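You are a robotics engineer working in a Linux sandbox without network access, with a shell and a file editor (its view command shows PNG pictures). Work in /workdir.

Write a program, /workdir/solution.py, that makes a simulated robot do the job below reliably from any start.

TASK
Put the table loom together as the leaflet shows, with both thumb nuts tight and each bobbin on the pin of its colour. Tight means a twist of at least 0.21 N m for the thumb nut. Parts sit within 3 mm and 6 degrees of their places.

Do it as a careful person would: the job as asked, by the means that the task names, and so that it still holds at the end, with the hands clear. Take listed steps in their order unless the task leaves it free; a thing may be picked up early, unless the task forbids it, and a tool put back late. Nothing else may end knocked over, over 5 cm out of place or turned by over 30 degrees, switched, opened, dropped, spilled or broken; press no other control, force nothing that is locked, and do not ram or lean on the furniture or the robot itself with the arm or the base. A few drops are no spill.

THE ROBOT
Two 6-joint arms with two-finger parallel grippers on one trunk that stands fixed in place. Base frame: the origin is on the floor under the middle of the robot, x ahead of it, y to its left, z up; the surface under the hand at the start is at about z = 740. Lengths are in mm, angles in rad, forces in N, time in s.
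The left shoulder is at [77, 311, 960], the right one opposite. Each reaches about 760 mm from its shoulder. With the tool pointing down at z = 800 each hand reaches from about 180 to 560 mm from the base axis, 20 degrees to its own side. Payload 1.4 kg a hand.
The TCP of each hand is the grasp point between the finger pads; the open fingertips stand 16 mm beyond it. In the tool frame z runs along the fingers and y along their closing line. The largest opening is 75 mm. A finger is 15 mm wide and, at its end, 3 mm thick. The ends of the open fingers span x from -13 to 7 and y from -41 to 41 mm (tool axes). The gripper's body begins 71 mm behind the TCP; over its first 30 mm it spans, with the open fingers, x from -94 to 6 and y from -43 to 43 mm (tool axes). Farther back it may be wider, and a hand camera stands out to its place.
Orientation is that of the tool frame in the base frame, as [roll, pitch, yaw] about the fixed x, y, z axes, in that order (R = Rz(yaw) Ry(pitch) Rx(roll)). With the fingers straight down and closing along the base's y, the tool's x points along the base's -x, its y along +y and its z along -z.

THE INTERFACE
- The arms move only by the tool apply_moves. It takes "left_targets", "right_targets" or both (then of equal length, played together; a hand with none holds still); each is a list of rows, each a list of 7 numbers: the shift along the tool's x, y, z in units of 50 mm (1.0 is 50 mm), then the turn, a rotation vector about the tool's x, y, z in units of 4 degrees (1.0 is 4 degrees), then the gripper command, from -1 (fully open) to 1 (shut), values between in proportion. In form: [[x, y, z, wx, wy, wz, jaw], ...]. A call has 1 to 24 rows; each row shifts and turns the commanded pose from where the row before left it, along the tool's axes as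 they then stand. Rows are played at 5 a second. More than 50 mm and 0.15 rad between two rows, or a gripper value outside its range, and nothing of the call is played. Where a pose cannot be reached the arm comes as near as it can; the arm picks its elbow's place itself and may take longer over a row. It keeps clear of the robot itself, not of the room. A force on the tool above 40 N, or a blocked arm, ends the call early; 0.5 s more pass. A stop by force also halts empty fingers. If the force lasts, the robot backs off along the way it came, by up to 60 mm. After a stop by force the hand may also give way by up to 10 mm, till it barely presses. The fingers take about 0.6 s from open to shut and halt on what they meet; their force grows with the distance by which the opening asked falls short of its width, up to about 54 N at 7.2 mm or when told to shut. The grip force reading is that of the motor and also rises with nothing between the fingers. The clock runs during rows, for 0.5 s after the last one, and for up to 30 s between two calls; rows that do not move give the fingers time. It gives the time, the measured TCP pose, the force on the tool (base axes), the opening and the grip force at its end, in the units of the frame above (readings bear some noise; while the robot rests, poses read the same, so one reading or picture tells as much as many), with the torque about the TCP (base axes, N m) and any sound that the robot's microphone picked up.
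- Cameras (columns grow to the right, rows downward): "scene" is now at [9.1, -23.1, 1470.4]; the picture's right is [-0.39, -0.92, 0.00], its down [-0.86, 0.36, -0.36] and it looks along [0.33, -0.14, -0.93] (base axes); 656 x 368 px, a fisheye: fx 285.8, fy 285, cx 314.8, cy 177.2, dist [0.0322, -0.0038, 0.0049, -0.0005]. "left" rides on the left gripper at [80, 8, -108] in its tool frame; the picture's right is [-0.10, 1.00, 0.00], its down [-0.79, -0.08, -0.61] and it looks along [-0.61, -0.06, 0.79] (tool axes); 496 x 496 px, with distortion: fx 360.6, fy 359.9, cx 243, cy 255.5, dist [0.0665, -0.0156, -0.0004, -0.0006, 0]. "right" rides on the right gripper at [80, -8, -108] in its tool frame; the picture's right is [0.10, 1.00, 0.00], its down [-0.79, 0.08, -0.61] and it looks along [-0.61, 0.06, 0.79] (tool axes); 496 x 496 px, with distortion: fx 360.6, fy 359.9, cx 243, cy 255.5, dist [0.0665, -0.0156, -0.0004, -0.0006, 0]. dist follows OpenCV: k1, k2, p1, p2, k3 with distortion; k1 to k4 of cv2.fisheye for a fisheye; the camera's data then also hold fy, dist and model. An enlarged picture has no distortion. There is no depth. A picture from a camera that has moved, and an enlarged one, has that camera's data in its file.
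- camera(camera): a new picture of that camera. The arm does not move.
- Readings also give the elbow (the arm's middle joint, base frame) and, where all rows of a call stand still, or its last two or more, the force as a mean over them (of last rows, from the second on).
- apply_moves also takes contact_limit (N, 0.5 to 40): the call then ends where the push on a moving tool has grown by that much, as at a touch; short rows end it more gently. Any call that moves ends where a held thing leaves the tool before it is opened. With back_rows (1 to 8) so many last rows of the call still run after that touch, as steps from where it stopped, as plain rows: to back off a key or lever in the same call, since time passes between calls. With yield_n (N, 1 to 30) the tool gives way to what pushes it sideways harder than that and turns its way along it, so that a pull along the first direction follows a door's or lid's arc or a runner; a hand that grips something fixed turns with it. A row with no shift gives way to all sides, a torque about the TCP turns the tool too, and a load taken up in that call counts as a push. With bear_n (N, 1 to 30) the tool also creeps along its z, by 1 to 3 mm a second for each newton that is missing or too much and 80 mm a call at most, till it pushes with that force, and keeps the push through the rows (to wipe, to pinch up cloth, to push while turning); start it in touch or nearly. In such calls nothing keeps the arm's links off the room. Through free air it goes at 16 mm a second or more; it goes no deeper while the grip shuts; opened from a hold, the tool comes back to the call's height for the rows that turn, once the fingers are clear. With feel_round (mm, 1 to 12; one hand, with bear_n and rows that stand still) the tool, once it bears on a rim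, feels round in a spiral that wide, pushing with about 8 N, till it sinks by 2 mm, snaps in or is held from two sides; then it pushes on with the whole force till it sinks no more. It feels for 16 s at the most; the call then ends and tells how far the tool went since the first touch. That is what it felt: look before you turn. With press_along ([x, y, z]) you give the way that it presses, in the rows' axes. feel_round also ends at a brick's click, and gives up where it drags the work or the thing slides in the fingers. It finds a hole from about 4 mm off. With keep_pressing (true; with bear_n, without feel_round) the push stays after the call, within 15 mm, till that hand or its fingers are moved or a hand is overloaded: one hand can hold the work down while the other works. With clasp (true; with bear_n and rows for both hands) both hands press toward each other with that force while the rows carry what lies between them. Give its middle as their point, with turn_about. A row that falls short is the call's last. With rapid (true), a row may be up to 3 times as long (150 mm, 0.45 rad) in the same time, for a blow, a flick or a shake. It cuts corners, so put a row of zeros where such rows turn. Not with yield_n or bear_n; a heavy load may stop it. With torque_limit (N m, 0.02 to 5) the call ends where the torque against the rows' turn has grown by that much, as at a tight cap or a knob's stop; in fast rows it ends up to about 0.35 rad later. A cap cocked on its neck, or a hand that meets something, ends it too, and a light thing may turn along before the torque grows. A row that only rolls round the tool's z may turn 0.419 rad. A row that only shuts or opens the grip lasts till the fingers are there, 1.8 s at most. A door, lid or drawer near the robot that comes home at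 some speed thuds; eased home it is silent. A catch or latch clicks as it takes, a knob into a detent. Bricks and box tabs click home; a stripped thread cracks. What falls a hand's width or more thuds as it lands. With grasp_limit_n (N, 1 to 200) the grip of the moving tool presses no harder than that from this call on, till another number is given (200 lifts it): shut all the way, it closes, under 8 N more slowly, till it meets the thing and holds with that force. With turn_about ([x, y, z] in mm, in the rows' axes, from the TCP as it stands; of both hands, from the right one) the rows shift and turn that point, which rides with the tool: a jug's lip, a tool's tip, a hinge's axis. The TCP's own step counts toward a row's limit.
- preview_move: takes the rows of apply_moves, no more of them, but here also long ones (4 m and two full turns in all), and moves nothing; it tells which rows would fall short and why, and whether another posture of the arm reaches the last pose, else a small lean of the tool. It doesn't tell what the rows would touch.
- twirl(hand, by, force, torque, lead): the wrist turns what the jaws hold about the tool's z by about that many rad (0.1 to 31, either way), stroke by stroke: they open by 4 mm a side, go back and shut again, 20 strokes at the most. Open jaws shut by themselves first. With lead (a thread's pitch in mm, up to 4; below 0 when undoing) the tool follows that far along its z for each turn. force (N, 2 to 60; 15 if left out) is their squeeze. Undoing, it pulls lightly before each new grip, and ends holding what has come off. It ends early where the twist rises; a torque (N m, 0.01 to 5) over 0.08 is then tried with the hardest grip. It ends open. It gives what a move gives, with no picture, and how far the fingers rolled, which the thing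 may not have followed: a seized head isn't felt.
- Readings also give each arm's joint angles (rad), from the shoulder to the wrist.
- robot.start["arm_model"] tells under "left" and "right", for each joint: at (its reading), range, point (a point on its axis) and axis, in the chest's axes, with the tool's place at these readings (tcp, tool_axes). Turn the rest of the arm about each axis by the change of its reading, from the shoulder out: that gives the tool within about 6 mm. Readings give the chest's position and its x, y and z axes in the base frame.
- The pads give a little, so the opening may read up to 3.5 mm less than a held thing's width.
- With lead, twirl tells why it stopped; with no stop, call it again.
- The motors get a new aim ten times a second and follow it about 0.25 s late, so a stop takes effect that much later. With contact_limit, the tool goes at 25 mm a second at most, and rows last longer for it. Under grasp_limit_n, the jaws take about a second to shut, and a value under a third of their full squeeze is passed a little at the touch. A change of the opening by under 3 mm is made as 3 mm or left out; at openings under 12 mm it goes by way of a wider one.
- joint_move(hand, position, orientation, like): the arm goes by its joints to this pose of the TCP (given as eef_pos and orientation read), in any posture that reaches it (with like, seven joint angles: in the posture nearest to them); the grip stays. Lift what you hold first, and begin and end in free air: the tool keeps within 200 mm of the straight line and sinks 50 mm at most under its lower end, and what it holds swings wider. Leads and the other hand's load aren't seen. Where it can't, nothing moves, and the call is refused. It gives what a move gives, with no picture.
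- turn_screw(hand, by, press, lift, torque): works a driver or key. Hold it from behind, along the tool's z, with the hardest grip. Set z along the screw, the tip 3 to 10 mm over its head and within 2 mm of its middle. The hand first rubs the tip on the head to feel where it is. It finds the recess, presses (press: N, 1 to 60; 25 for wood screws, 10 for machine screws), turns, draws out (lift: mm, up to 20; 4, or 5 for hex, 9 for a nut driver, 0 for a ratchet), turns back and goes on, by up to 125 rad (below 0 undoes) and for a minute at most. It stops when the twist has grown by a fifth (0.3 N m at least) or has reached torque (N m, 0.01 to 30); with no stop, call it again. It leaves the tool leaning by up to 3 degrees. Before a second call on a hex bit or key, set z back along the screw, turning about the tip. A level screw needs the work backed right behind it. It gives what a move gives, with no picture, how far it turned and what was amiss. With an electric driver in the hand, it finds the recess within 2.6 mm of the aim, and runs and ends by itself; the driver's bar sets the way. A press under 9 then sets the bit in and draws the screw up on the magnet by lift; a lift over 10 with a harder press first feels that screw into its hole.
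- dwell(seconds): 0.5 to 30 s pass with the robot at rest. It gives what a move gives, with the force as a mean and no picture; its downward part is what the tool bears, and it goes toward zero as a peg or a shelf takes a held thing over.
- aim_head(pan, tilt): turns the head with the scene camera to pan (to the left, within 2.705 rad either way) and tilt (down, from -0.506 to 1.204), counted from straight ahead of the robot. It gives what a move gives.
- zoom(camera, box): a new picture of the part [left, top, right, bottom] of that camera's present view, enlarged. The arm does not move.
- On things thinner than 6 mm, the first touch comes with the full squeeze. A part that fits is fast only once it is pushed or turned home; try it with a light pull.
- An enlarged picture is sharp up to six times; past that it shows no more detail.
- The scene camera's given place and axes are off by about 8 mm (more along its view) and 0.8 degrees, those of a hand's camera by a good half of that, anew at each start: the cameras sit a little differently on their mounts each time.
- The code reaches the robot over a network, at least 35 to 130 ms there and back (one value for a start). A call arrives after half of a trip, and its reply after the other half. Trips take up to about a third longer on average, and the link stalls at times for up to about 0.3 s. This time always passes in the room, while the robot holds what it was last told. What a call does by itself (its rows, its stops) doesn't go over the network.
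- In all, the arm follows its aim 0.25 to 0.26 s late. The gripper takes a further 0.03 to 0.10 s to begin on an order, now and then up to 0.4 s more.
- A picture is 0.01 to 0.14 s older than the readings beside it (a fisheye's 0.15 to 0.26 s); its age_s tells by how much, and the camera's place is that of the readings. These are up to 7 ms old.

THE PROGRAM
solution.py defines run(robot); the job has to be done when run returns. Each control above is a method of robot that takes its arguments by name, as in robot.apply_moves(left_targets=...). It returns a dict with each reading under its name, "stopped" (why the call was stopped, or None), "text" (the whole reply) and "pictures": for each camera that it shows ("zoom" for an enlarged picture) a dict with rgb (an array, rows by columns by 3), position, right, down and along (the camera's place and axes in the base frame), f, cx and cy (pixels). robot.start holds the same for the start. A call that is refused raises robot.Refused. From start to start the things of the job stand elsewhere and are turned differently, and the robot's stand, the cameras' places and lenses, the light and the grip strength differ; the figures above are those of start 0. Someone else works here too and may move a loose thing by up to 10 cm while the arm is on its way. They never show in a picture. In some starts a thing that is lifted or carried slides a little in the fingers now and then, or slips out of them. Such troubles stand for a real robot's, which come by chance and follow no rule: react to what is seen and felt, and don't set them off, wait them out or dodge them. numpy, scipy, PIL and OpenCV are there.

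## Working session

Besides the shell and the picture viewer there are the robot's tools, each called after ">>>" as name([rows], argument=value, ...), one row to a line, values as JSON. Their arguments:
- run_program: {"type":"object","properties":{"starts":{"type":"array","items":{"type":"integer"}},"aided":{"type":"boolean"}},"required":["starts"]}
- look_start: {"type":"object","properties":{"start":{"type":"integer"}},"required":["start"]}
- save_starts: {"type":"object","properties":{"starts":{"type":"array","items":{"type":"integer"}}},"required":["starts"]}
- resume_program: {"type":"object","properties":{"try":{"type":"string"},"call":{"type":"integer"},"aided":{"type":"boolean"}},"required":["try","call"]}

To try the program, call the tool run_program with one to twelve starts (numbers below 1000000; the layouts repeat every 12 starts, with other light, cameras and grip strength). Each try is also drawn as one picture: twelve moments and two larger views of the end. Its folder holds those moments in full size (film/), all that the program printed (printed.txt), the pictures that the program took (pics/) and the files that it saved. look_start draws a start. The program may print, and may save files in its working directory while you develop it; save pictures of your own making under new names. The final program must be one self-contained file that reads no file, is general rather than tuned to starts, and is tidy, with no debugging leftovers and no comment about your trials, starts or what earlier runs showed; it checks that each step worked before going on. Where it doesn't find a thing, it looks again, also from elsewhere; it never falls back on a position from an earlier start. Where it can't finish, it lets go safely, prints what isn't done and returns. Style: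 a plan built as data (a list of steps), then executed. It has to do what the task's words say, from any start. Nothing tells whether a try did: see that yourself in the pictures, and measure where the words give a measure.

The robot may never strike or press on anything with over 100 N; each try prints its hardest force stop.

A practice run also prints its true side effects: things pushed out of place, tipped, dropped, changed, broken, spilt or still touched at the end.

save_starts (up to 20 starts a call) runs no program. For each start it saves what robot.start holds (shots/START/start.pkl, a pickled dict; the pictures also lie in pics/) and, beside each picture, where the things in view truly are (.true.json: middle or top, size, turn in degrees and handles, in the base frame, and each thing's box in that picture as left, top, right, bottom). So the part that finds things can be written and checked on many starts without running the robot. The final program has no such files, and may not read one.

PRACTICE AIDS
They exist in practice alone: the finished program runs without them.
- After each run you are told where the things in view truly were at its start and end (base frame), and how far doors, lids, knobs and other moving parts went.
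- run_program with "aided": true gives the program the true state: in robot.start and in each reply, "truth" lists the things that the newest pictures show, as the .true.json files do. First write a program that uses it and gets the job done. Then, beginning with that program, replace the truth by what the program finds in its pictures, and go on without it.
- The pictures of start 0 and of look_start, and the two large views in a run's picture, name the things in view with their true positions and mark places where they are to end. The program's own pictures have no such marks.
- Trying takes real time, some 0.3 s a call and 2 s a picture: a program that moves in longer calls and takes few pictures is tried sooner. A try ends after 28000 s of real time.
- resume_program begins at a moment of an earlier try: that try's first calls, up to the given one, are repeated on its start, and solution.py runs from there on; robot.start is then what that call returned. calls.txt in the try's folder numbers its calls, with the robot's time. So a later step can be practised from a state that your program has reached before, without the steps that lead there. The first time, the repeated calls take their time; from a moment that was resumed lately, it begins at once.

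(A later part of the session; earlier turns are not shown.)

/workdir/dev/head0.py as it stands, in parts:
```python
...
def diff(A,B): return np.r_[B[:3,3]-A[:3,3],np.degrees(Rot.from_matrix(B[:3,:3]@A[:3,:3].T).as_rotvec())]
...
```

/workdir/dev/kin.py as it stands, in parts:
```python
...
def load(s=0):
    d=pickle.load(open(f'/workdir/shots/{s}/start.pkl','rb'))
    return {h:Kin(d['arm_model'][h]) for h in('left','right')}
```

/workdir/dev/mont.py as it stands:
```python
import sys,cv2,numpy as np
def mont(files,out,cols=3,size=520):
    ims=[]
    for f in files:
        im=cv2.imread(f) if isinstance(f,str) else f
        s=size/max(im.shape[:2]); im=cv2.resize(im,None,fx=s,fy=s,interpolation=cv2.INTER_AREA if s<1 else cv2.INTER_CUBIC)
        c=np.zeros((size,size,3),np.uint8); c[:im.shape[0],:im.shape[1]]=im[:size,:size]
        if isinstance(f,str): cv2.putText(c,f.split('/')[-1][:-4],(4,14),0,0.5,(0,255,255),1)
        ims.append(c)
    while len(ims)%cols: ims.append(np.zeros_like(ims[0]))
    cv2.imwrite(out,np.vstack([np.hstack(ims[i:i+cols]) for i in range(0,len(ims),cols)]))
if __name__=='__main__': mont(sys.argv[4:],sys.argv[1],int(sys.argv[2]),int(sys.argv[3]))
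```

```bash
cd /workdir
mkdir -p src; cat > src/10_geom.py <<'E'
import itertools

import cv2
import numpy as np
from scipy.spatial import ConvexHull
from scipy.spatial.transform import Rotation

# ---------------------------------------------------------------------------
# Rigid motions (mm and rad)
# ---------------------------------------------------------------------------

DEG = np.pi / 180
EX, EY, EZ = np.eye(3)


def unit(v):
    v = np.asarray(v, float)
    return v / np.maximum(np.linalg.norm(v, axis=-1, keepdims=True), 1e-12)


def skew(v):
    return np.array([[0, -v[2], v[1]], [v[2], 0, -v[0]], [-v[1], v[0], 0.0]])


def rot(w):
    """The matrix of a rotation vector."""
    angle = np.linalg.norm(w)
    if angle < 1e-12:
        return np.eye(3)
    k = skew(np.asarray(w) / angle)
    return np.eye(3) + np.sin(angle) * k + (1 - np.cos(angle)) * k @ k


def rotvec(r):
    """The rotation vector of a matrix."""
    v = np.array([r[2, 1] - r[1, 2], r[0, 2] - r[2, 0], r[1, 0] - r[0, 1]]) / 2
    sin, cos = np.linalg.norm(v), (np.trace(r) - 1) / 2
    if cos < -0.9:
        return Rotation.from_matrix(r).as_rotvec()
    return v * (np.arctan2(sin, cos) / sin) if sin > 1e-12 else v


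def pose(p=(0, 0, 0), r=None):
    m = np.eye(4)
    m[:3, 3] = p
    if r is not None:
        m[:3, :3] = r
    return m


def flat(x, y, z, yaw=0.0):
    """An upright pose."""
    return pose((x, y, z), rot(EZ * yaw))


def inv(m):
    return pose(-m[:3, :3].T @ m[:3, 3], m[:3, :3].T)


def apply(m, points):
    return np.asarray(points, float) @ m[:3, :3].T + m[:3, 3]


def nudge(m, step):
    """A pose shifted by step[:3] and turned by step[3:] about its own origin, in its parent's axes."""
    return pose(m[:3, 3] + step[:3], rot(step[3:]) @ m[:3, :3])


def gap(a, b):
    """The step that nudges pose a to pose b."""
    return np.r_[b[:3, 3] - a[:3, 3], rotvec(b[:3, :3] @ a[:3, :3].T)]


def shifted(m, shift):
    return pose(m[:3, 3] + shift, m[:3, :3])


def raised(m, height):
    return shifted(m, EZ * height)


def turned(m, centre, w):
    """A pose turned by the rotation vector w about a point."""
    r = rot(w)
    return pose(centre + r @ (m[:3, 3] - centre), r @ m[:3, :3])


def heading(m):
    return np.arctan2(m[1, 0], m[0, 0])


def lean_of(m):
    """The angle between a pose's z axis and the vertical."""
    return np.arccos(np.clip(m[2, 2], -1, 1))


def wrap(angle, period=2 * np.pi):
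    return (angle + period / 2) % period - period / 2


def spread(shift, turn):
    """A pose covariance from standard deviations in mm and degrees."""
    return np.diag(np.r_[np.ones(3) * shift, np.ones(3) * np.asarray(turn) * DEG] ** 2)
E
cat > src/20_shape.py <<'E'


# ---------------------------------------------------------------------------
# Shapes: edges to look for in pictures, and convex solids that hide and collide
# ---------------------------------------------------------------------------

class Shape:
    SPACING = 1.0
    PLANES = 14

    def __init__(self):
        self.edges = []     # rows of: point, tangent, two face normals, way to the darker side, weight
        self.tubes = []     # rows of: point on the axis, axis, radius, slope, weight
        self.solids = []    # rows of planes: normal, offset
        self.corners = []

    def line(self, a, b, n1, n2=None, dark=(0, 0, 0), weight=1.0, trim=1.0):
        a, b = np.array(a, float), np.array(b, float)
        length = np.linalg.norm(b - a)
        along = (b - a) / length
        trim = min(trim, length / 3)
        for s in np.linspace(trim, length - trim, max(1, round((length - 2 * trim) / self.SPACING) + 1)):
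            self.edges.append([*(a + s * along), *along, *n1, *(n1 if n2 is None else n2), *dark, weight])

    def ring(self, centre, axis, radius, n1, n2=None, dark=0, weight=1.0):
        """A circle; its face normals are given as (outward, along the axis), its darker side as outward."""
        u = unit(np.cross(axis, EX if abs(axis[0]) < 0.9 else EY))
        v = np.cross(axis, u)
        n2 = n1 if n2 is None else n2
        for a in np.linspace(0, 2 * np.pi, round(2 * np.pi * radius / self.SPACING), endpoint=False):
            out = u * np.cos(a) + v * np.sin(a)
            self.edges.append([*(centre + radius * out), *np.cross(axis, out), *(n1[0] * out + n1[1] * axis),
                               *(n2[0] * out + n2[1] * axis), *(dark * out), weight])

    def solid(self, points):
        points = np.array(points, float)
        planes = ConvexHull(points).equations
        planes = planes[np.unique(planes.round(4), axis=0, return_index=True)[1]]
        self.solids.append(planes)
        self.corners.extend(points)

    def block(self, xs, ys, zs):
        self.solid(list(itertools.product(xs, ys, zs)))

    def prism(self, outline, half, skip=(), weight=1.0):
        """The edges of an anticlockwise outline in (x, z), drawn out from y = -half to half."""
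        points = np.array([(x, 0, z) for x, z in outline], float)
        normals = unit(np.cross(np.roll(points, -1, 0) - points, -EY))
        for i, (a, b) in enumerate(zip(points, np.roll(points, -1, 0))):
            if i not in skip:
                for side in (-1, 1):
                    self.line(a + side * half * EY, b + side * half * EY, normals[i], side * EY, weight=weight)
            if i not in skip and (i - 1) % len(points) not in skip:
                self.line(a - half * EY, a + half * EY, normals[i - 1], normals[i], weight=weight)

    def pocket(self, x, y, z, half_x, half_y):
        """The rim of a dark rectangular hole in a top face."""
        for side in (-1, 1):
            self.line((x - half_x, y + side * half_y, z), (x + half_x, y + side * half_y, z), EZ, dark=-side * EY)
            self.line((x + side * half_x, y - half_y, z), (x + side * half_x, y + half_y, z), EZ, dark=-side * EX)

    def lathe(self, origin, axis, profile, rings=(), bare=(), weight=1.0):
        """A turned part from (height, radius) pairs; rings names the corners that show as edges."""
        origin = np.array(origin, float)
        points = np.array([(profile[0][0], 0), *profile, (profile[-1][0], 0)], float)
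        steps = np.diff(points, axis=0)
        normals = unit(steps * (1, -1))
        for i in rings:
            self.ring(origin + profile[i][0] * axis, axis, profile[i][1], normals[i], normals[i + 1], weight=weight)
        u = unit(np.cross(axis, EX if abs(axis[0]) < 0.9 else EY))
        round_ = [rot(axis * a) @ u for a in np.arange(12) * np.pi / 6]
        for i, ((h0, r0), (h1, r1)) in enumerate(zip(profile, profile[1:])):
            if h1 - h0 < 0.5:
                continue
            self.solid([origin + h * axis + r * out for h, r in ((h0, r0), (h1, r1)) for out in round_])
            slope = (r1 - r0) / (h1 - h0)
            for h in np.arange(h0 + 0.7, h1 - 0.6, self.SPACING) if i not in bare else ():
                self.tubes.append([*(origin + h * axis), *axis, r0 + slope * (h - h0), slope, weight])

    def finish(self):
        self.edges = np.array(self.edges, float).reshape(-1, 16)
        self.tubes = np.array(self.tubes, float).reshape(-1, 9)
        most = max(len(s) for s in self.solids)
        self.solids = np.array([np.vstack([s, np.repeat(s[:1], most - len(s), 0)]) for s in self.solids])
        self.corners = np.array(self.corners)
        self.low, self.high = self.corners.min(0), self.corners.max(0)
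        self.middle = (self.low + self.high) / 2
        self.radius = np.linalg.norm(self.corners - self.middle, axis=1).max()
        return self

    def outline(self, eye):
        """Points, tangents, darker sides and weights of the edges that face an eye."""
        e = self.edges
        sight = unit(eye - e[:, :3])
        facing = np.maximum((sight * e[:, 6:9]).sum(1), (sight * e[:, 9:12]).sum(1)) > 0.06
        found = [e[facing][:, [0, 1, 2, 3, 4, 5, 12, 13, 14, 15]]]
        if len(self.tubes):
            centre, axis, radius, slope, weight = np.split(self.tubes, [3, 6, 7, 8], axis=1)
            height = ((eye - centre) * axis).sum(1, keepdims=True)
            across = eye - centre - height * axis
            cos = (radius + slope * height) / np.maximum(np.linalg.norm(across, axis=1, keepdims=True), 1e-6)
            sin = np.sqrt(np.maximum(1 - cos ** 2, 0))
            for side in (-1, 1):
                out = cos * unit(across) + side * sin * np.cross(axis, unit(across))
                rows = np.hstack([centre + radius * out, unit(axis + slope * out), 0 * out, weight])
                found.append(rows[np.abs(cos[:, 0]) < 0.9])
        return np.split(np.vstack(found), [3, 6, 9], axis=1)

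    def hides(self, eye, points, grow):
        """Which points are hidden from an eye by the solids, grown by a margin."""
        rays = points - eye
        length = np.linalg.norm(rays, axis=1)
        nearest = np.clip(rays @ (self.middle - eye) / length ** 2, 0, 1)
        near = np.linalg.norm(eye + nearest[:, None] * rays - self.middle, axis=1) < self.radius + max(grow, 0)
        hidden = np.zeros(len(points), bool)
        if near.any():
            normals = self.solids[..., :3]
            start = (normals @ eye + self.solids[..., 3] - grow)[..., None]
            rate = normals @ rays[near].T
            rate[np.abs(rate) < 1e-9] = 1e-9
            cross = -start / rate
            enter = np.where(rate < 0, cross, 0).max(1).clip(0)
            leave = np.where(rate > 0, cross, 1).min(1).clip(max=1)
            hidden[near] = (enter < leave).any(0)
        return hidden

    def distance(self, points):
        """A lower bound of each point's distance from the solids; below zero inside."""
        return (self.solids[..., :3] @ points.T + self.solids[..., 3:]).max(1).min(0)
E
cat > src/25_parts.py <<'E'


# The loom's measures. Each part's origin is the middle of its underside, a roller's its centre.
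TABLE_Z = 740.0
TRAY_FLOOR = 4.0
BOARD_TOP = 22.0
FRAME_X, SIDE_Y = 25.0, 75.0
TENON = 14.0
SIDE_TOP, STUD_TOP = 84.0, 106.0
NOTCH_X, NOTCH_DEPTH, AXLE = 60.0, 20.0, 7.0
PIN_X, PIN_YS, PIN_TOP = -100.0, (78.0, 36.0, -6.0), 52.0
COMB_Y = -64.0


def board_shape():
    s = Shape()
    s.prism([(-125, 0), (125, 0), (125, BOARD_TOP), (-125, BOARD_TOP)], 100, skip=(0,))
    for side in (-1, 1):
        s.line((side * 125, -100, 0), (side * 125, 100, 0), side * EX, weight=0.3)
        s.line((-125, side * 100, 0), (125, side * 100, 0), side * EY, weight=0.3)
        for end in (-1, 1):
            s.pocket(FRAME_X + end * 50, side * SIDE_Y, BOARD_TOP, 15.4, 8.3)
    s.block((-125, 125), (-100, 100), (0, BOARD_TOP))
    s.pocket(FRAME_X, 0, BOARD_TOP, 5.3, 60.3)
    s.pocket(PIN_X, COMB_Y, BOARD_TOP, 6.3, 22.4)
    for y in PIN_YS:
        s.ring(np.array([PIN_X, y, BOARD_TOP + 0.2]), EZ, 18, (0, 1))
        s.lathe((PIN_X, y, 0), EZ, [(BOARD_TOP, 3), (PIN_TOP - 1.5, 3), (PIN_TOP, 1.5)], bare=(1,), weight=0.6)
    return s.finish()


def side_shape():
    s = Shape()
    floor = SIDE_TOP - NOTCH_DEPTH
    half = [(35, TENON), (35, 0), (65, 0), (65, TENON), (85, TENON), (85, SIDE_TOP), (69, SIDE_TOP), (69, floor),
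            (51, floor), (51, SIDE_TOP)]
    s.prism(half + [(-x, z) for x, z in half[::-1]], 8)
    s.block((-85, 85), (-8, 8), (TENON, floor))
    s.block((-51, 51), (-8, 8), (TENON, SIDE_TOP))
    s.lathe((0, 0, 0), EZ, [(SIDE_TOP, 3), (STUD_TOP - 1.5, 3), (STUD_TOP, 1.5)], bare=(1,), weight=0.6)
    for end in (-1, 1):
        s.block((end * 69, end * 85), (-8, 8), (TENON, SIDE_TOP))
        s.block((end * 35, end * 65), (-8, 8), (0, TENON + 1))
        s.lathe((end * 34, 0, 0), EZ, [(SIDE_TOP, 3), (SIDE_TOP + 6.5, 3), (SIDE_TOP + 8, 1.5)], rings=(0,), bare=(1,))
    return s.finish()


def rail_shape():
    s = Shape()
    s.prism([(-85, 0), (85, 0), (85, 12), (-85, 12)], 9)
    s.block((-85, 85), (-9, 9), (0, 12))
    for x in (-34, 0, 34):
        s.ring(np.array([x, 0, 12.0]), EZ, 3.7, (0, 1), dark=-1)
    return s.finish()


def heddle_shape():
    s = Shape()
    s.prism([(-60, 0), (60, 0), (60, 118), (-60, 118)], 5)
    s.block((-60, 60), (-5, 5), (0, 118))
    return s.finish()


def roller_shape():
    s = Shape()
    half = [(65, 16), (65, AXLE), (85, AXLE), (85, 12), (96, 12), (99, 9)]
    s.lathe((0, 0, 0), EX, [(-h, r) for h, r in half[::-1]] + half, rings=(0, 2, 5, 6, 9, 11))
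    for end in (-1, 1):
        s.ring(EX * end * 56, EX, 16, (1, 0))
    return s.finish()


def bobbin_shape():
    s = Shape()
    s.lathe((0, 0, 0), EZ, [(0, 14), (3, 14), (3, 13), (42, 13), (42, 14), (45, 14)], rings=(0, 4, 5))
    s.ring(EZ * 45, EZ, 3.7, (0, 1), dark=-1, weight=0.5)
    return s.finish()


def nut_shape():
    s = Shape()
    s.lathe((0, 0, 0), EZ, [(0, 14.3), (15, 14.3)], rings=(0, 1))
    s.ring(EZ * 15, EZ, 3.3, (0, 1), dark=-1)
    return s.finish()


def comb_shape():
    s = Shape()
    s.prism([(-22, 0), (22, 0), (22, 36), (-22, 36)], 6)
    s.block((-22, 22), (-6, 6), (0, 36))
    s.lathe((0, 0, 0), EZ, [(36, 6), (50, 8), (80, 10), (88, 9.5), (92, 6.5)], rings=(4,))
    return s.finish()


def tray_shape():
    s = Shape()
    for side in (-1, 1):
        s.line((side * 125, -115, 12), (side * 125, 115, 12), EZ, weight=0.2)
        s.line((-110, side * 130, 12), (110, side * 130, 12), EZ, weight=0.2)
        s.block((side * 120, side * 125), (-130, 130), (0, 14))
        s.block((-125, 125), (side * 125, side * 130), (0, 14))
    s.block((-125, 125), (-130, 130), (0, TRAY_FLOOR))
    return s.finish()


SHAPES = {'board': board_shape(), 'side': side_shape(), 'rail': rail_shape(), 'heddle': heddle_shape(),
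          'roller': roller_shape(), 'bobbin': bobbin_shape(), 'nut': nut_shape(), 'comb': comb_shape(),
          'tray': tray_shape()}
E
cat > src/30_vision.py <<'E'


# ---------------------------------------------------------------------------
# Vision: fit the shapes' edges to the edges in pictures
# ---------------------------------------------------------------------------

class Node:
    """A frame in the world's tree: a thing, a hand or a camera."""

    def __init__(self, name, local, shape=None, parent=None, cov=None, margin=0.0):
        self.name, self.local, self.shape, self.parent, self.cov = name, local, shape, parent, cov
        self.margin = margin

    @property
    def world(self):
        return self.local if self.parent is None else self.parent.world @ self.local

    @property
    def at(self):
        return self.world[:3, 3]

    def rides_on(self, other):
        return self is other or (self.parent is not None and self.parent.rides_on(other))

    def attach(self, parent):
        world = self.world
        self.parent = parent
        self.local = world if parent is None else inv(parent.world) @ world


class Picture:
    """An enlarged picture (it has no distortion) and the node of the camera that took it."""
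    BINS = 8

    def __init__(self, data, camera):
        self.camera = camera
        self.rgb = np.asarray(data['rgb'])
        self.f, self.centre = data['f'], np.array([data['cx'], data['cy']])
        self.size = np.array(self.rgb.shape[1::-1])
        self.tone = cv2.GaussianBlur(np.log(self.rgb.astype(np.float32) + 40), (0, 0), 0.7)
        self.maps = {}

    def project(self, points):
        """Pixels and camera coordinates of points in the world."""
        c = apply(inv(self.camera.world), points)
        return self.centre + self.f * c[..., :2] / np.maximum(c[..., 2:], 1e-3), c

    def rays(self, pixels):
        flat_ = (np.asarray(pixels, float) - self.centre) / self.f
        return unit(np.concatenate([flat_, np.ones_like(flat_[..., :1])], -1)) @ self.camera.world[:3, :3].T

    def inside(self, pixels, border=2):
        return ((pixels > border) & (pixels < self.size - 1 - border)).all(-1)

    def sample(self, image, pixels):
        grid = pixels.astype(np.float32).reshape(len(pixels), -1, 2)
        return cv2.remap(image, grid, None, cv2.INTER_LINEAR, borderMode=cv2.BORDER_REPLICATE).reshape(
            *pixels.shape[:-1], -1)

    def nearness(self, width):
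        """For each direction of an edge, how near each pixel is to such an edge."""
        if 'distance' not in self.maps:
            smooth = cv2.GaussianBlur(self.tone, (0, 0), 0.8)
            gx, gy = (cv2.Sobel(smooth, cv2.CV_32F, *d) / 8 for d in ((1, 0), (0, 1)))
            floor = max(0.012, 2.5 * np.median(np.hypot(gx, gy).max(2)))
            angle = np.arctan2(2 * (gx * gy).sum(2), (gx * gx - gy * gy).sum(2)) / 2
            ridge = cv2.Canny((gx * 8000).astype(np.int16), (gy * 8000).astype(np.int16),
                              8000 * floor, 16000 * floor, L2gradient=True) > 0
            self.maps['distance'] = np.array([
                cv2.distanceTransform(np.uint8(~(ridge & (np.abs(wrap(angle - a, np.pi)) < 0.33))), cv2.DIST_L2, 3)
                for a in np.arange(self.BINS) * np.pi / self.BINS])
        if width not in self.maps:
            near = np.exp(-0.5 * (np.minimum(self.maps['distance'], 99) / width) ** 2)
            self.maps[width] = near - 0.6 * np.array([cv2.blur(n, (int(20 + 6 * width),) * 2) for n in near])
        return self.maps[width]


class Probes:
    """The visible edge points of one thing in one picture."""

    def __init__(self, picture, node, blockers, pitch=5.0):
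        self.picture, self.node = picture, node
        eye, world = picture.camera.at, node.world
        points, tangents, dark, weight = node.shape.outline(apply(inv(world), eye))
        there = apply(world, points)
        pixels, c = picture.project(there)
        ahead = picture.project(apply(world, points + tangents * Shape.SPACING))[0] - pixels
        length = np.linalg.norm(ahead, axis=1)
        keep = picture.inside(pixels, 4) & (c[:, 2] > 20) & (length * c[:, 2] > 0.12 * picture.f * Shape.SPACING)
        run = np.cumsum(np.minimum(length * keep, pitch)) // pitch
        keep &= np.diff(run, prepend=-1) > 0
        for other in blockers:
            if keep.any() and other is not node:
                back = inv(other.world)
                keep[keep] = ~other.shape.hides(apply(back, eye), apply(back, there[keep]), other.margin - 0.3)
        if keep.any():
            keep[keep] = ~node.shape.hides(apply(inv(world), eye), points[keep], -0.3)
        self.points, self.weight = points[keep], weight[keep, 0]
        self.along = unit(ahead[keep])
        self.normal = self.along[:, ::-1] * (-1, 1)
        darker = picture.project(apply(world, points[keep] + dark[keep] * 0.1))[0] - pixels[keep]
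        self.sign = -np.sign(np.round((darker * self.normal).sum(1), 6))
        self.peaks = self.strength = self.miss = None

    def __len__(self):
        return len(self.points)

    def pixels(self):
        return self.picture.project(apply(self.node.world, self.points))[0]

    def slopes(self, free):
        """The points' pixels, and how they move with a nudge of each free node."""
        there = apply(self.node.world, self.points)
        pixels, c = self.picture.project(there)
        axes = self.picture.camera.world[:3, :3].T
        by_point = (axes[:2] - (c[:, :2] / c[:, 2:])[:, :, None] * axes[2]) * (self.picture.f / c[:, 2])[:, None, None]
        slopes = np.zeros((len(c), 2, 6 * len(free)))
        for i, node in enumerate(free):
            share = int(self.node.rides_on(node)) - int(self.picture.camera.rides_on(node))
            if share:
                frame = np.eye(3) if node.parent is None else node.parent.world[:3, :3]
                slopes[..., 6 * i:6 * i + 3] = share * by_point @ frame
                slopes[..., 6 * i + 3:6 * i + 6] = share * np.cross((there - node.at)[:, None], by_point) @ frame
        return pixels, slopes

    def measure(self, reach):
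        """Find the picture's edges across each point, within reach pixels."""
        self.origin = self.pixels()
        steps = np.arange(-reach - 1, reach + 1.01, 0.5)
        grid = (self.origin[:, None, None] + steps[:, None, None] * self.normal[:, None, None]
                + np.arange(-2, 3)[:, None] * self.along[:, None, None])
        strips = self.picture.sample(self.picture.tone, grid)
        change = (strips[:, 2:] - strips[:, :-2]).mean(2)
        size = np.linalg.norm(change, axis=2)
        size[self.sign[:, None] * change.sum(2) < 0] *= 0.1
        left, mid, right = size[:, :-2], size[:, 1:-1], size[:, 2:]
        top = (mid >= left) & (mid > right) & (mid > 0.022) & (mid > 1.8 * np.quantile(size, 0.25, axis=1)[:, None])
        place = steps[2:-2] + 0.25 * (left - right) / np.minimum(left - 2 * mid + right, -1e-9)
        strength = np.where(top, mid, 0)
        order = np.argsort(-strength, axis=1)[:, :4]
        self.peaks = np.take_along_axis(np.where(top, place, 99), order, 1)
        self.strength = np.take_along_axis(strength, order, 1)

    def pull(self, pixels, width):
        """Each point's offset to its likeliest edge, and the trust in it."""
        offset = self.peaks - ((pixels - self.origin) * self.normal).sum(1)[:, None]
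        merit = self.strength / (self.strength + 0.06) / (1 + (offset / width) ** 2) ** 2
        best = merit.argmax(1)[:, None]
        self.miss = np.take_along_axis(offset, best, 1)[:, 0]
        return self.miss, np.take_along_axis(merit, best, 1)[:, 0] * self.weight


class Fit:
    """Moves the free nodes, held by their covariances, till the things' edges lie on those in the pictures."""
    NOISE = 1.0

    def __init__(self, pictures, things, free, blockers):
        self.pictures, self.things, self.free, self.blockers = pictures, things, free, blockers
        self.prior = [node.local for node in free]
        self.cov = np.zeros((6 * len(free),) * 2)
        for i, node in enumerate(free):
            self.cov[6 * i:6 * i + 6, 6 * i:6 * i + 6] = node.cov
        self.stiffness = np.linalg.inv(self.cov)
        self.probes, self.posterior = [], self.cov
        self.random = np.random.default_rng(0)

    def place(self, locals_):
        for node, local in zip(self.free, locals_):
            node.local = local

    def move(self, step):
        self.place([nudge(node.local, s) for node, s in zip(self.free, step.reshape(-1, 6))])

    def strain(self):
        return np.concatenate([gap(prior, node.local) for prior, node in zip(self.prior, self.free)])

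    def probe(self, pitch=5.0):
        found = (Probes(p, node, self.blockers, pitch) for p in self.pictures for node in self.things)
        self.probes = [p for p in found if len(p)]

    def search(self, count=3):
        """Draw poses from the covariances, narrow in on those near many edges, and return the best few."""
        self.probe(9.0)
        if not self.probes:
            return [np.zeros(len(self.cov))]
        root = np.linalg.cholesky(self.cov)
        thin = max(1, round(sum(map(len, self.probes)) / 260))
        sets = []
        for p in self.probes:
            pixels, slopes = p.slopes(self.free)
            bins = np.round(np.arctan2(p.normal[:, 1], p.normal[:, 0]) / np.pi * Picture.BINS).astype(int)
            sets.append((p.picture, pixels[::thin], slopes[::thin] @ root, bins[::thin] % Picture.BINS,
                         p.weight[::thin] * thin))
        moves = np.vstack([s[2].reshape(-1, len(root)) for s in sets])
        gains, modes = np.linalg.eigh(moves.T @ moves / len(moves))
        gains = np.sqrt(np.maximum(gains, 1e-9))

        def score(draws, width):
            total = -0.7 * (draws ** 2).sum(1)
            for picture, pixels, slopes, bins, weight in sets:
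                at = (slopes.reshape(-1, len(root)) @ draws.T).reshape(len(pixels), 2, -1) + pixels[..., None] + 0.5
                u, v = (at[:, k].astype(np.int32).clip(0, picture.size[k] - 1) for k in (0, 1))
                total += weight @ picture.nearness(width)[bins[:, None], v, u]
            return total

        def distinct(draws, scores, apart, most):
            chosen, open_ = [], np.ones(len(draws), bool)
            seen = draws @ modes * gains
            while open_.any() and len(chosen) < most:
                chosen.append(np.where(open_, scores, -np.inf).argmax())
                open_ &= np.linalg.norm(seen - seen[chosen[-1]], axis=1) > apart
            return draws[chosen]

        widths = [w for w in (12, 8, 5, 3.5, 2.5, 1.7, 1.2) if w < max(gains.max() / 2, 2.6)]
        draws = self.random.normal(size=(4000 if gains.max() > 6 else 1200, len(root))) * 1.2
        draws[0] = 0
        for width in widths + widths[-1:]:
            kept = distinct(draws, score(draws, width), 0.8 * width, 24)
            size = np.minimum(0.55, 0.55 * width / gains)
            jitter = (self.random.normal(size=(len(kept), 50, len(root))) * size) @ modes.T
            jitter *= self.random.uniform(0.2, 1.3, (len(kept), 50, 1))
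            jitter[:, 0] = 0
            draws = (kept[:, None] + jitter).reshape(-1, len(root))
        return list(distinct(draws, score(draws, widths[-1]), 2.5, count) @ root.T)

    def refine(self, stages=((7, 2.5), (4, 1.2), (3, 0.7))):
        for reach, width in stages:
            self.probe()
            for p in self.probes:
                p.measure(reach)
            for _ in range(4):
                normal, pull = self.stiffness.copy(), -self.stiffness @ self.strain()
                self.merit = -0.5 * self.strain() @ self.stiffness @ self.strain()
                for p in self.probes:
                    pixels, slopes = p.slopes(self.free)
                    rows = np.einsum('nk,nkj->nj', p.normal, slopes)
                    offset, trust = p.pull(pixels, width)
                    normal += rows.T @ (rows * trust[:, None]) / self.NOISE ** 2
                    pull += rows.T @ (offset * trust) / self.NOISE ** 2
                    self.merit += trust.sum()
                self.move(np.linalg.solve(normal, pull))
        self.posterior = np.linalg.inv(normal)
        return self.merit

    def run(self, count=3):
        tried = []
        for step in self.search(count):
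            self.place(self.prior)
            self.move(step)
            tried.append((self.refine(((6, 2.0), (3, 1.0))), [node.local for node in self.free]))
        self.place(max(tried, key=lambda t: t[0])[1])
        self.refine(((4, 1.0), (3, 0.7)))
        return self

    def support(self, node):
        """The share of a thing's visible edge points that lie on an edge, and their number."""
        own = [p for p in self.probes if p.node is node]
        total = sum(p.weight.sum() for p in own)
        return (sum(p.weight[np.abs(p.miss) < 1.0].sum() for p in own) / total if total else 0.0), total

    def cov_of(self, node):
        i = 6 * self.free.index(node)
        return self.posterior[i:i + 6, i:i + 6]
E
cat > dev/lib.py <<'E'
import glob,pickle,sys,time
sys.path.insert(0,'/workdir/dev')
for _f in sorted(glob.glob('/workdir/src/*.py')):
    exec(compile(open(_f).read(),_f,'exec'))
from mont import mont
np.set_printoptions(precision=2,suppress=True,linewidth=200)
def campose(d): 
    return pose(d['position'],Rotation.from_matrix(np.array([d['right'],d['down'],d['along']]).T).as_matrix())
def dg(g): return np.r_[g[:3],g[3:]/DEG]
def overlay(fit,pic,scale=2,box=None):
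    im=cv2.resize(pic.rgb[...,::-1],None,fx=scale,fy=scale,interpolation=cv2.INTER_CUBIC).copy()
    for p in fit.probes:
        if p.picture is pic:
            miss=p.miss if p.miss is not None else np.zeros(len(p))
            for (u,v),m in zip((p.pixels()+.5)*scale-.5,miss):
                cv2.circle(im,(int(round(u*8)),int(round(v*8))),9,(0,255,0) if abs(m)<1 else (255,0,255),-1,cv2.LINE_AA,3)
    return im
def loadlog(run): return pickle.load(open(glob.glob(f'/workdir/runs/{run:03d}_*/log.pkl')[0],'rb'))
def true_world(truth):
    out=[]
    for t in truth:
        k=[k for k in SHAPES if k in t['name']]
        if not k: continue
        k=k[0]; x,y,z=t['centre']; yaw=t['yaw']*DEG
        if k in('board','side','rail','tray'): yaw+=np.pi/2
        z0=z if k=='roller' else t['foot_top_z'][0]
        out.append(Node(t['name'],flat(x,y,z0,yaw),SHAPES[k],cov=spread((1,1,.05),(.05,.05,1))))
    return out
E
cat > /tmp/a.py <<'E'
exec(open('/workdir/dev/lib.py').read())
L=loadlog(4)
W=true_world(L[10][2]['truth'])+[n for n in true_world(L[38][2]['truth']) if 'frame' in n.name]
d=L[3][2]['pictures']['zoom']
cam=Node('scene',campose(d),cov=spread(8,0.8))
pics=[Picture(L[i][2]['pictures']['zoom'],cam) for i in range(3,8)]
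t=time.time()
f=Fit(pics,W,[cam],W).run()
print(time.time()-t,dg(gap(campose(d),cam.local)))
cam.cov=spread(2,.2)
free=[cam]+[n for n in W if 'board' not in n.name]
f=Fit(pics,W,free,W); f.refine()
for n,p in zip(free,f.prior): print(n.name,dg(gap(p,n.local)),f.support(n))
mont([overlay(f,pics[i]) for i in (0,1,2,4)],'/tmp/m.png',2,900)
E
python3 /tmp/a.py
```

```text
2.200510025024414 [-3.48  6.31  3.04  0.1  -0.22  0.16]
scene [ 0.11 -1.28 -0.11  0.08 -0.    0.03] (0.0, 0)
loom side [ 0.14 -0.05 -0.    0.04  0.01  0.22] (np.float64(0.6303815190759539), np.float64(571.4))
top rail [ 0.16  0.05  0.    0.   -0.01  0.01] (np.float64(0.9749430523917996), np.float64(439.0))
loom side [ 0.12  0.04 -0.    0.03  0.02  0.1 ] (np.float64(0.694494314781568), np.float64(668.4))
top rail [ 0.13  0.    0.    0.   -0.01 -0.05] (np.float64(0.9324675324675324), np.float64(385.0))
kilim roller [-0.03 -0.24  0.   -0.    0.    0.23] (np.float64(0.5392561983471075), np.float64(484.0))
warp roller [-0.05  0.06  0.   -0.01  0.    0.3 ] (np.float64(0.5645833333333333), np.float64(480.0))
slatted heddle [-0.9  -0.09 -0.    0.04 -0.01 -0.04] (np.float64(0.6140939597315436), np.float64(298.0))
weaving comb [-0.48  0.75 -0.   -0.    0.   -0.29] (np.float64(0.6178861788617886), np.float64(246.0))
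red bobbin [ 0.5  -0.22  0.   -0.   -0.    0.  ] (np.float64(0.6589595375722543), np.float64(173.0))
blue bobbin [-0.03 -0.27  0.    0.   -0.    0.  ] (np.float64(0.6176470588235294), np.float64(170.0))
yellow bobbin [ 0.3  -0.23  0.    0.   -0.01  0.  ] (np.float64(0.638235294117647), np.float64(170.0))
thumb nut [ 0.6   0.46 -0.    0.    0.   -0.  ] (np.float64(0.7421875), np.float64(128.0))
thumb nut [-0.14  0.57 -0.    0.    0.   -0.  ] (np.float64(0.7054263565891473), np.float64(129.0))
red yarn tray [ 0.59 -0.12  0.    0.    0.    0.08] (np.float64(0.5315614617940199), np.float64(60.19999999999999))
red frame tray [ 0.17 -0.31  0.   -0.    0.   -0.01] (np.float64(0.6470588235294117), np.float64(64.6))
```

View /tmp/m.png

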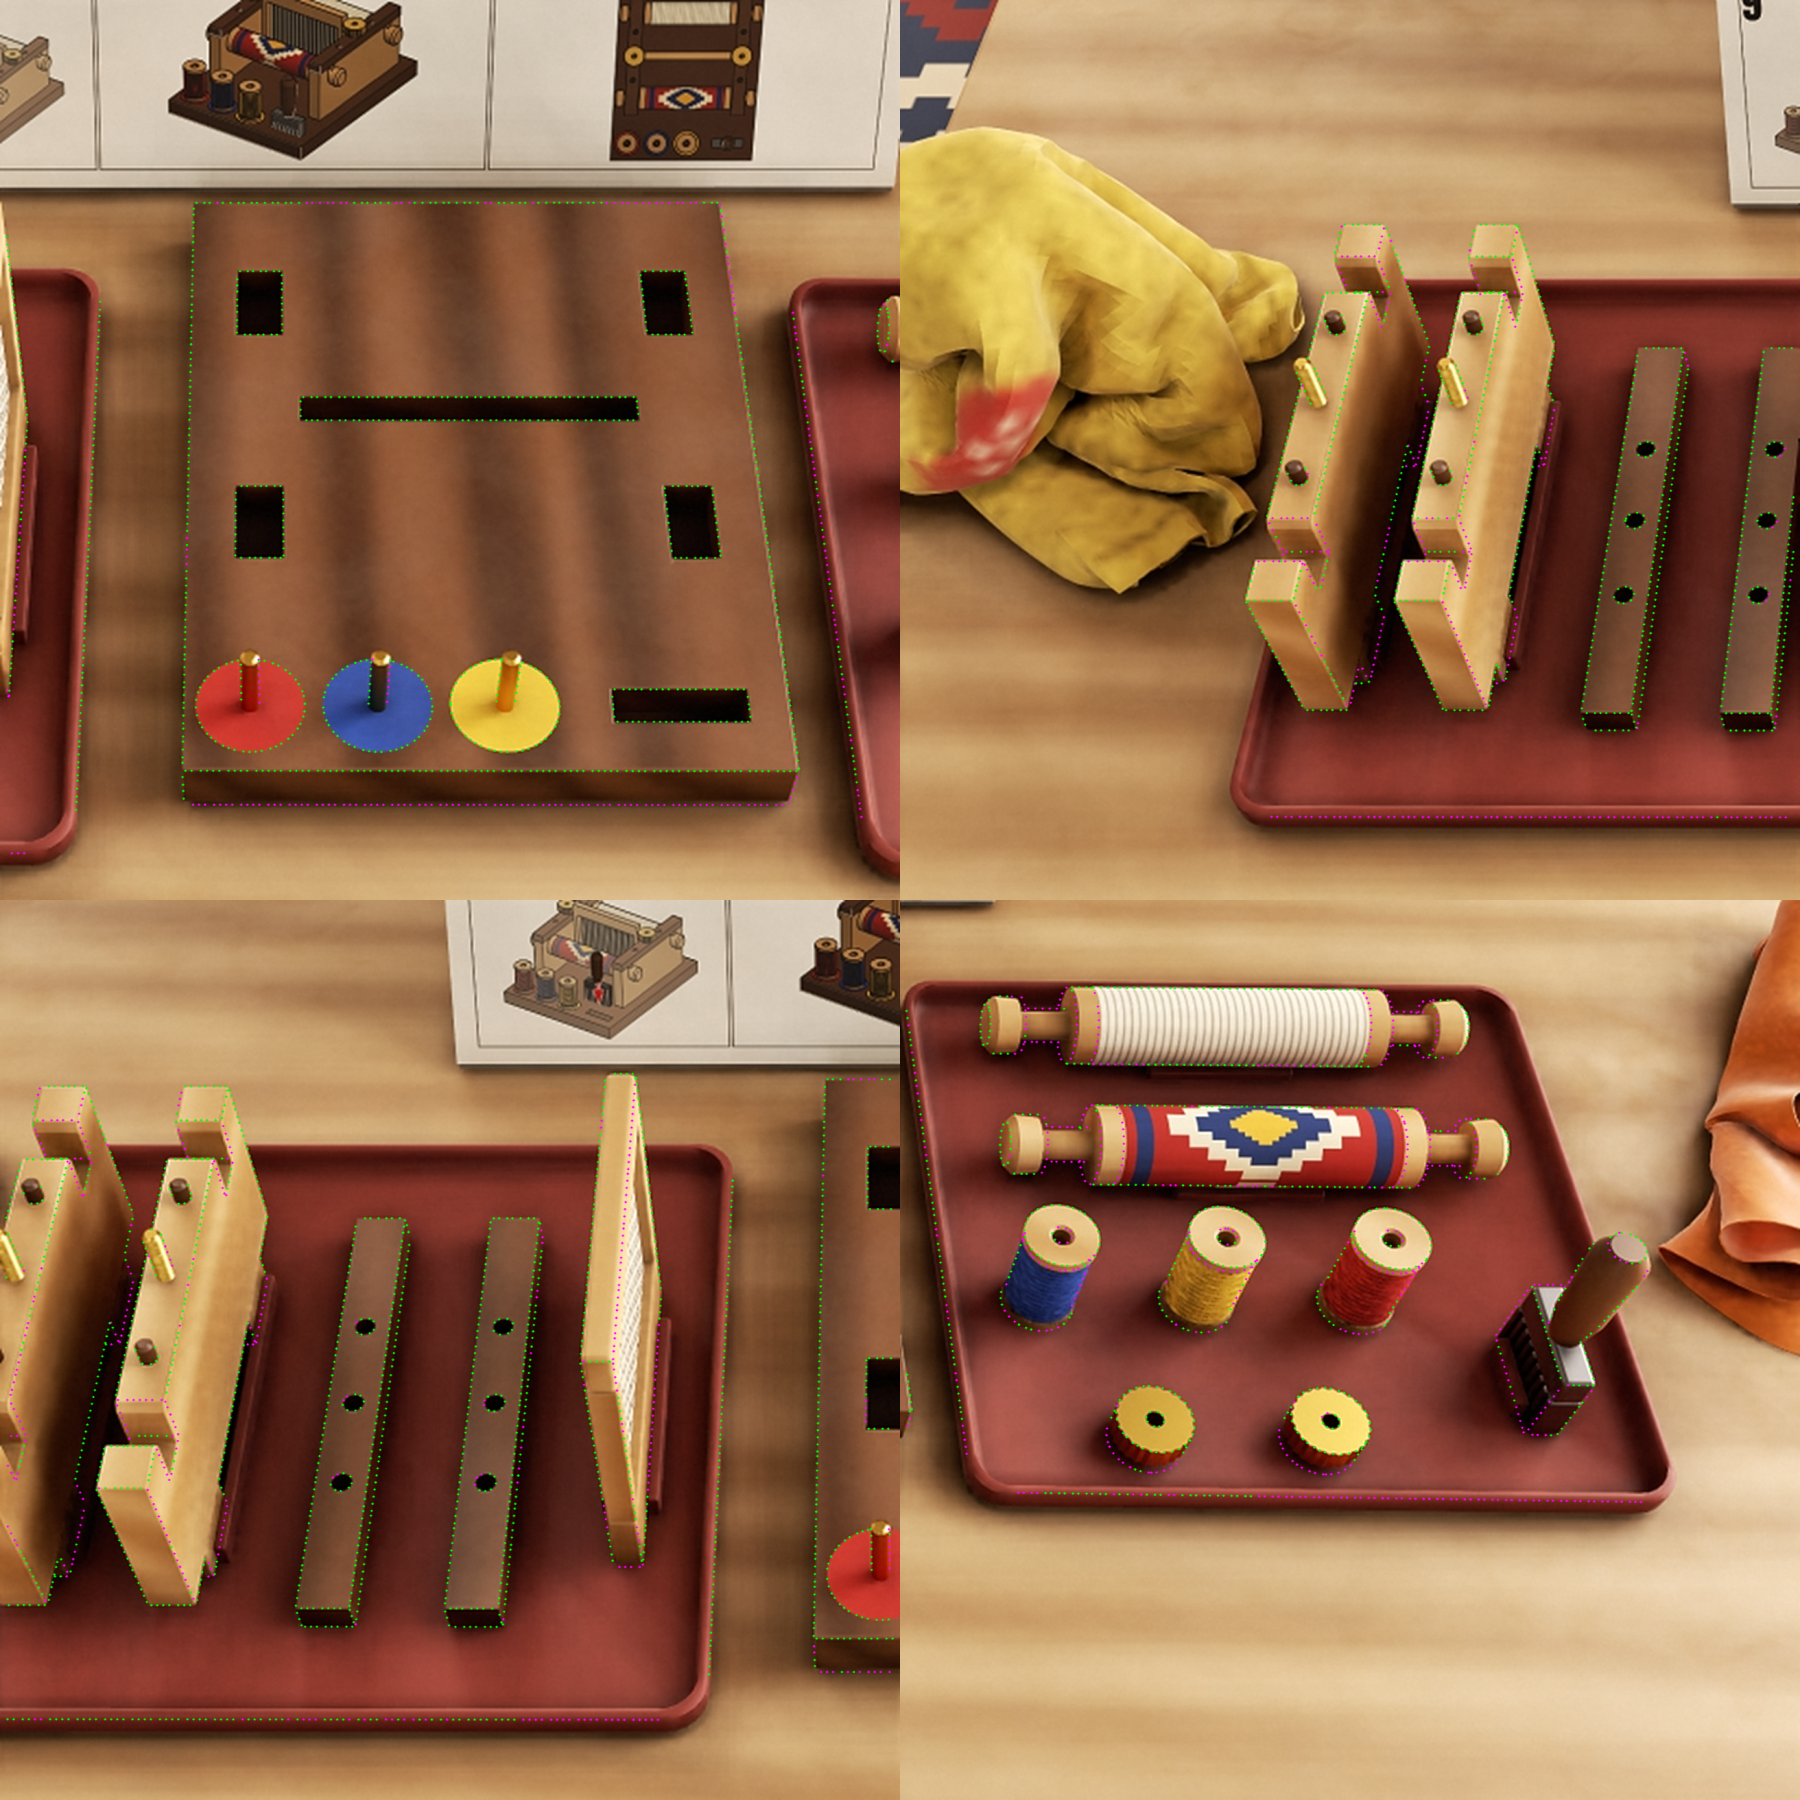

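```bash
cd /workdir; cat > /tmp/a.py <<'E'
exec(open('/workdir/dev/lib.py').read())
L=loadlog(4)
W=true_world(L[10][2]['truth'])+[n for n in true_world(L[38][2]['truth']) if 'frame' in n.name]
d=L[3][2]['pictures']['zoom']
cam=Node('scene',campose(d),cov=spread(8,0.8))
pics=[Picture(L[i][2]['pictures']['zoom'],cam) for i in range(3,8)]
f=Fit(pics,W,[cam],W).run()
f=Fit(pics,W,[n for n in W if 'board' not in n.name],W); f.refine()
g=Shape()
for s in(-1,1): g.solid([(x,s*y,16) for x in(-5,5) for y in (37,41)]+[(x,s*y,-71) for x in(-70,6) for y in (37,75)])
g.block((-94,0),(-60,60),(-110,-68)); g.finish()
ims=[]
for i,(n,k,r) in enumerate(L):
    if n=='zoom' and k['camera']!='scene':
        h=k['camera']; m=L[i-1][2]
        Tt=pose(m[h+'_eef_pos'],Rotation.from_euler('xyz',m[h+'_orientation']).as_matrix())
        hand=Node('hand',Tt,g,cov=spread(7,3),margin=3)
        d=r['pictures']['zoom']; c=Node('cam',inv(Tt)@campose(d),parent=hand)
        p=Picture(d,c); t=time.time()
        f=Fit([p],W,[hand],W+[hand]).run()
        e=gap(Tt,hand.local); et=dg(gap(np.eye(4),inv(Tt)@hand.local))
        print(i,h,np.array(m[h+'_joint angles'])[[0,1,3,4,5,6]],'tool',et,'sd',dg(np.sqrt(np.diag(f.cov_of(hand)))),'%.0f/%d %.1fs'%(f.merit,sum(map(len,f.probes)),time.time()-t))
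        ims.append(overlay(f,p))
mont(ims[1:],'/tmp/m.png',3,600)
E
python3 /tmp/a.py
```

```text
11 right [-0.05  0.54  1.45  1.15  1.57 -0.05] tool [ 0.59 -4.4   2.16 -2.12  0.7  -0.65] sd [0.27 0.47 0.47 0.14 0.11 0.08] 169/596 0.4s
28 right [-0.04  0.8   1.08  1.09  1.57 -0.04] tool [ 1.61 -5.18  3.08 -1.86  1.21 -0.67] sd [0.15 0.2  0.19 0.08 0.07 0.05] 198/697 0.4s
30 right [ 0.43  0.66  1.25  1.07  1.53 -0.25] tool [ 4.23 -4.94  2.73 -0.81  1.   -0.55] sd [0.25 0.34 0.33 0.11 0.1  0.06] 183/667 0.4s
32 right [0.52 0.7  1.18 0.95 1.74 0.49] tool [ 3.63 -9.03  5.63  0.18  1.59 -1.08] sd [0.13 0.22 0.17 0.07 0.06 0.04] 288/782 0.3s
34 right [ 0.3   0.9   0.82  1.31  1.43 -0.91] tool [ 3.72 -4.8   2.59 -1.76 -0.29 -0.8 ] sd [0.34 0.16 0.32 0.07 0.11 0.06] 195/621 0.4s
36 right [ 0.34  0.84  1.01  1.01  0.92 -1.13] tool [ 6.68 -4.67 -0.44 -0.97 -0.68  0.19] sd [0.4  0.29 0.28 0.08 0.11 0.09] 152/508 0.3s
39 left [0.11 0.6  1.22 1.15 1.59 0.11] tool [ 1.57  1.46  0.22 -0.08 -1.92 -1.07] sd [0.35 0.19 0.27 0.07 0.13 0.05] 326/717 0.3s
41 left [-0.12  0.74  0.98  1.33  1.23 -1.32] tool [ 0.78  0.15 -1.39 -2.18  0.06 -0.22] sd [0.24 0.18 0.24 0.04 0.08 0.04] 290/725 0.4s
43 left [0.29 0.83 0.83 1.44 1.74 1.34] tool [ 0.89  1.1   0.14  1.69 -0.36 -1.29] sd [0.39 0.11 0.26 0.05 0.13 0.06] 334/817 0.3s
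45 left [0.6  0.87 0.87 1.22 1.59 0.08] tool [ 0.82 -1.58  1.01 -0.93 -1.55 -0.99] sd [0.18 0.12 0.2  0.04 0.07 0.04] 370/749 0.4s
```

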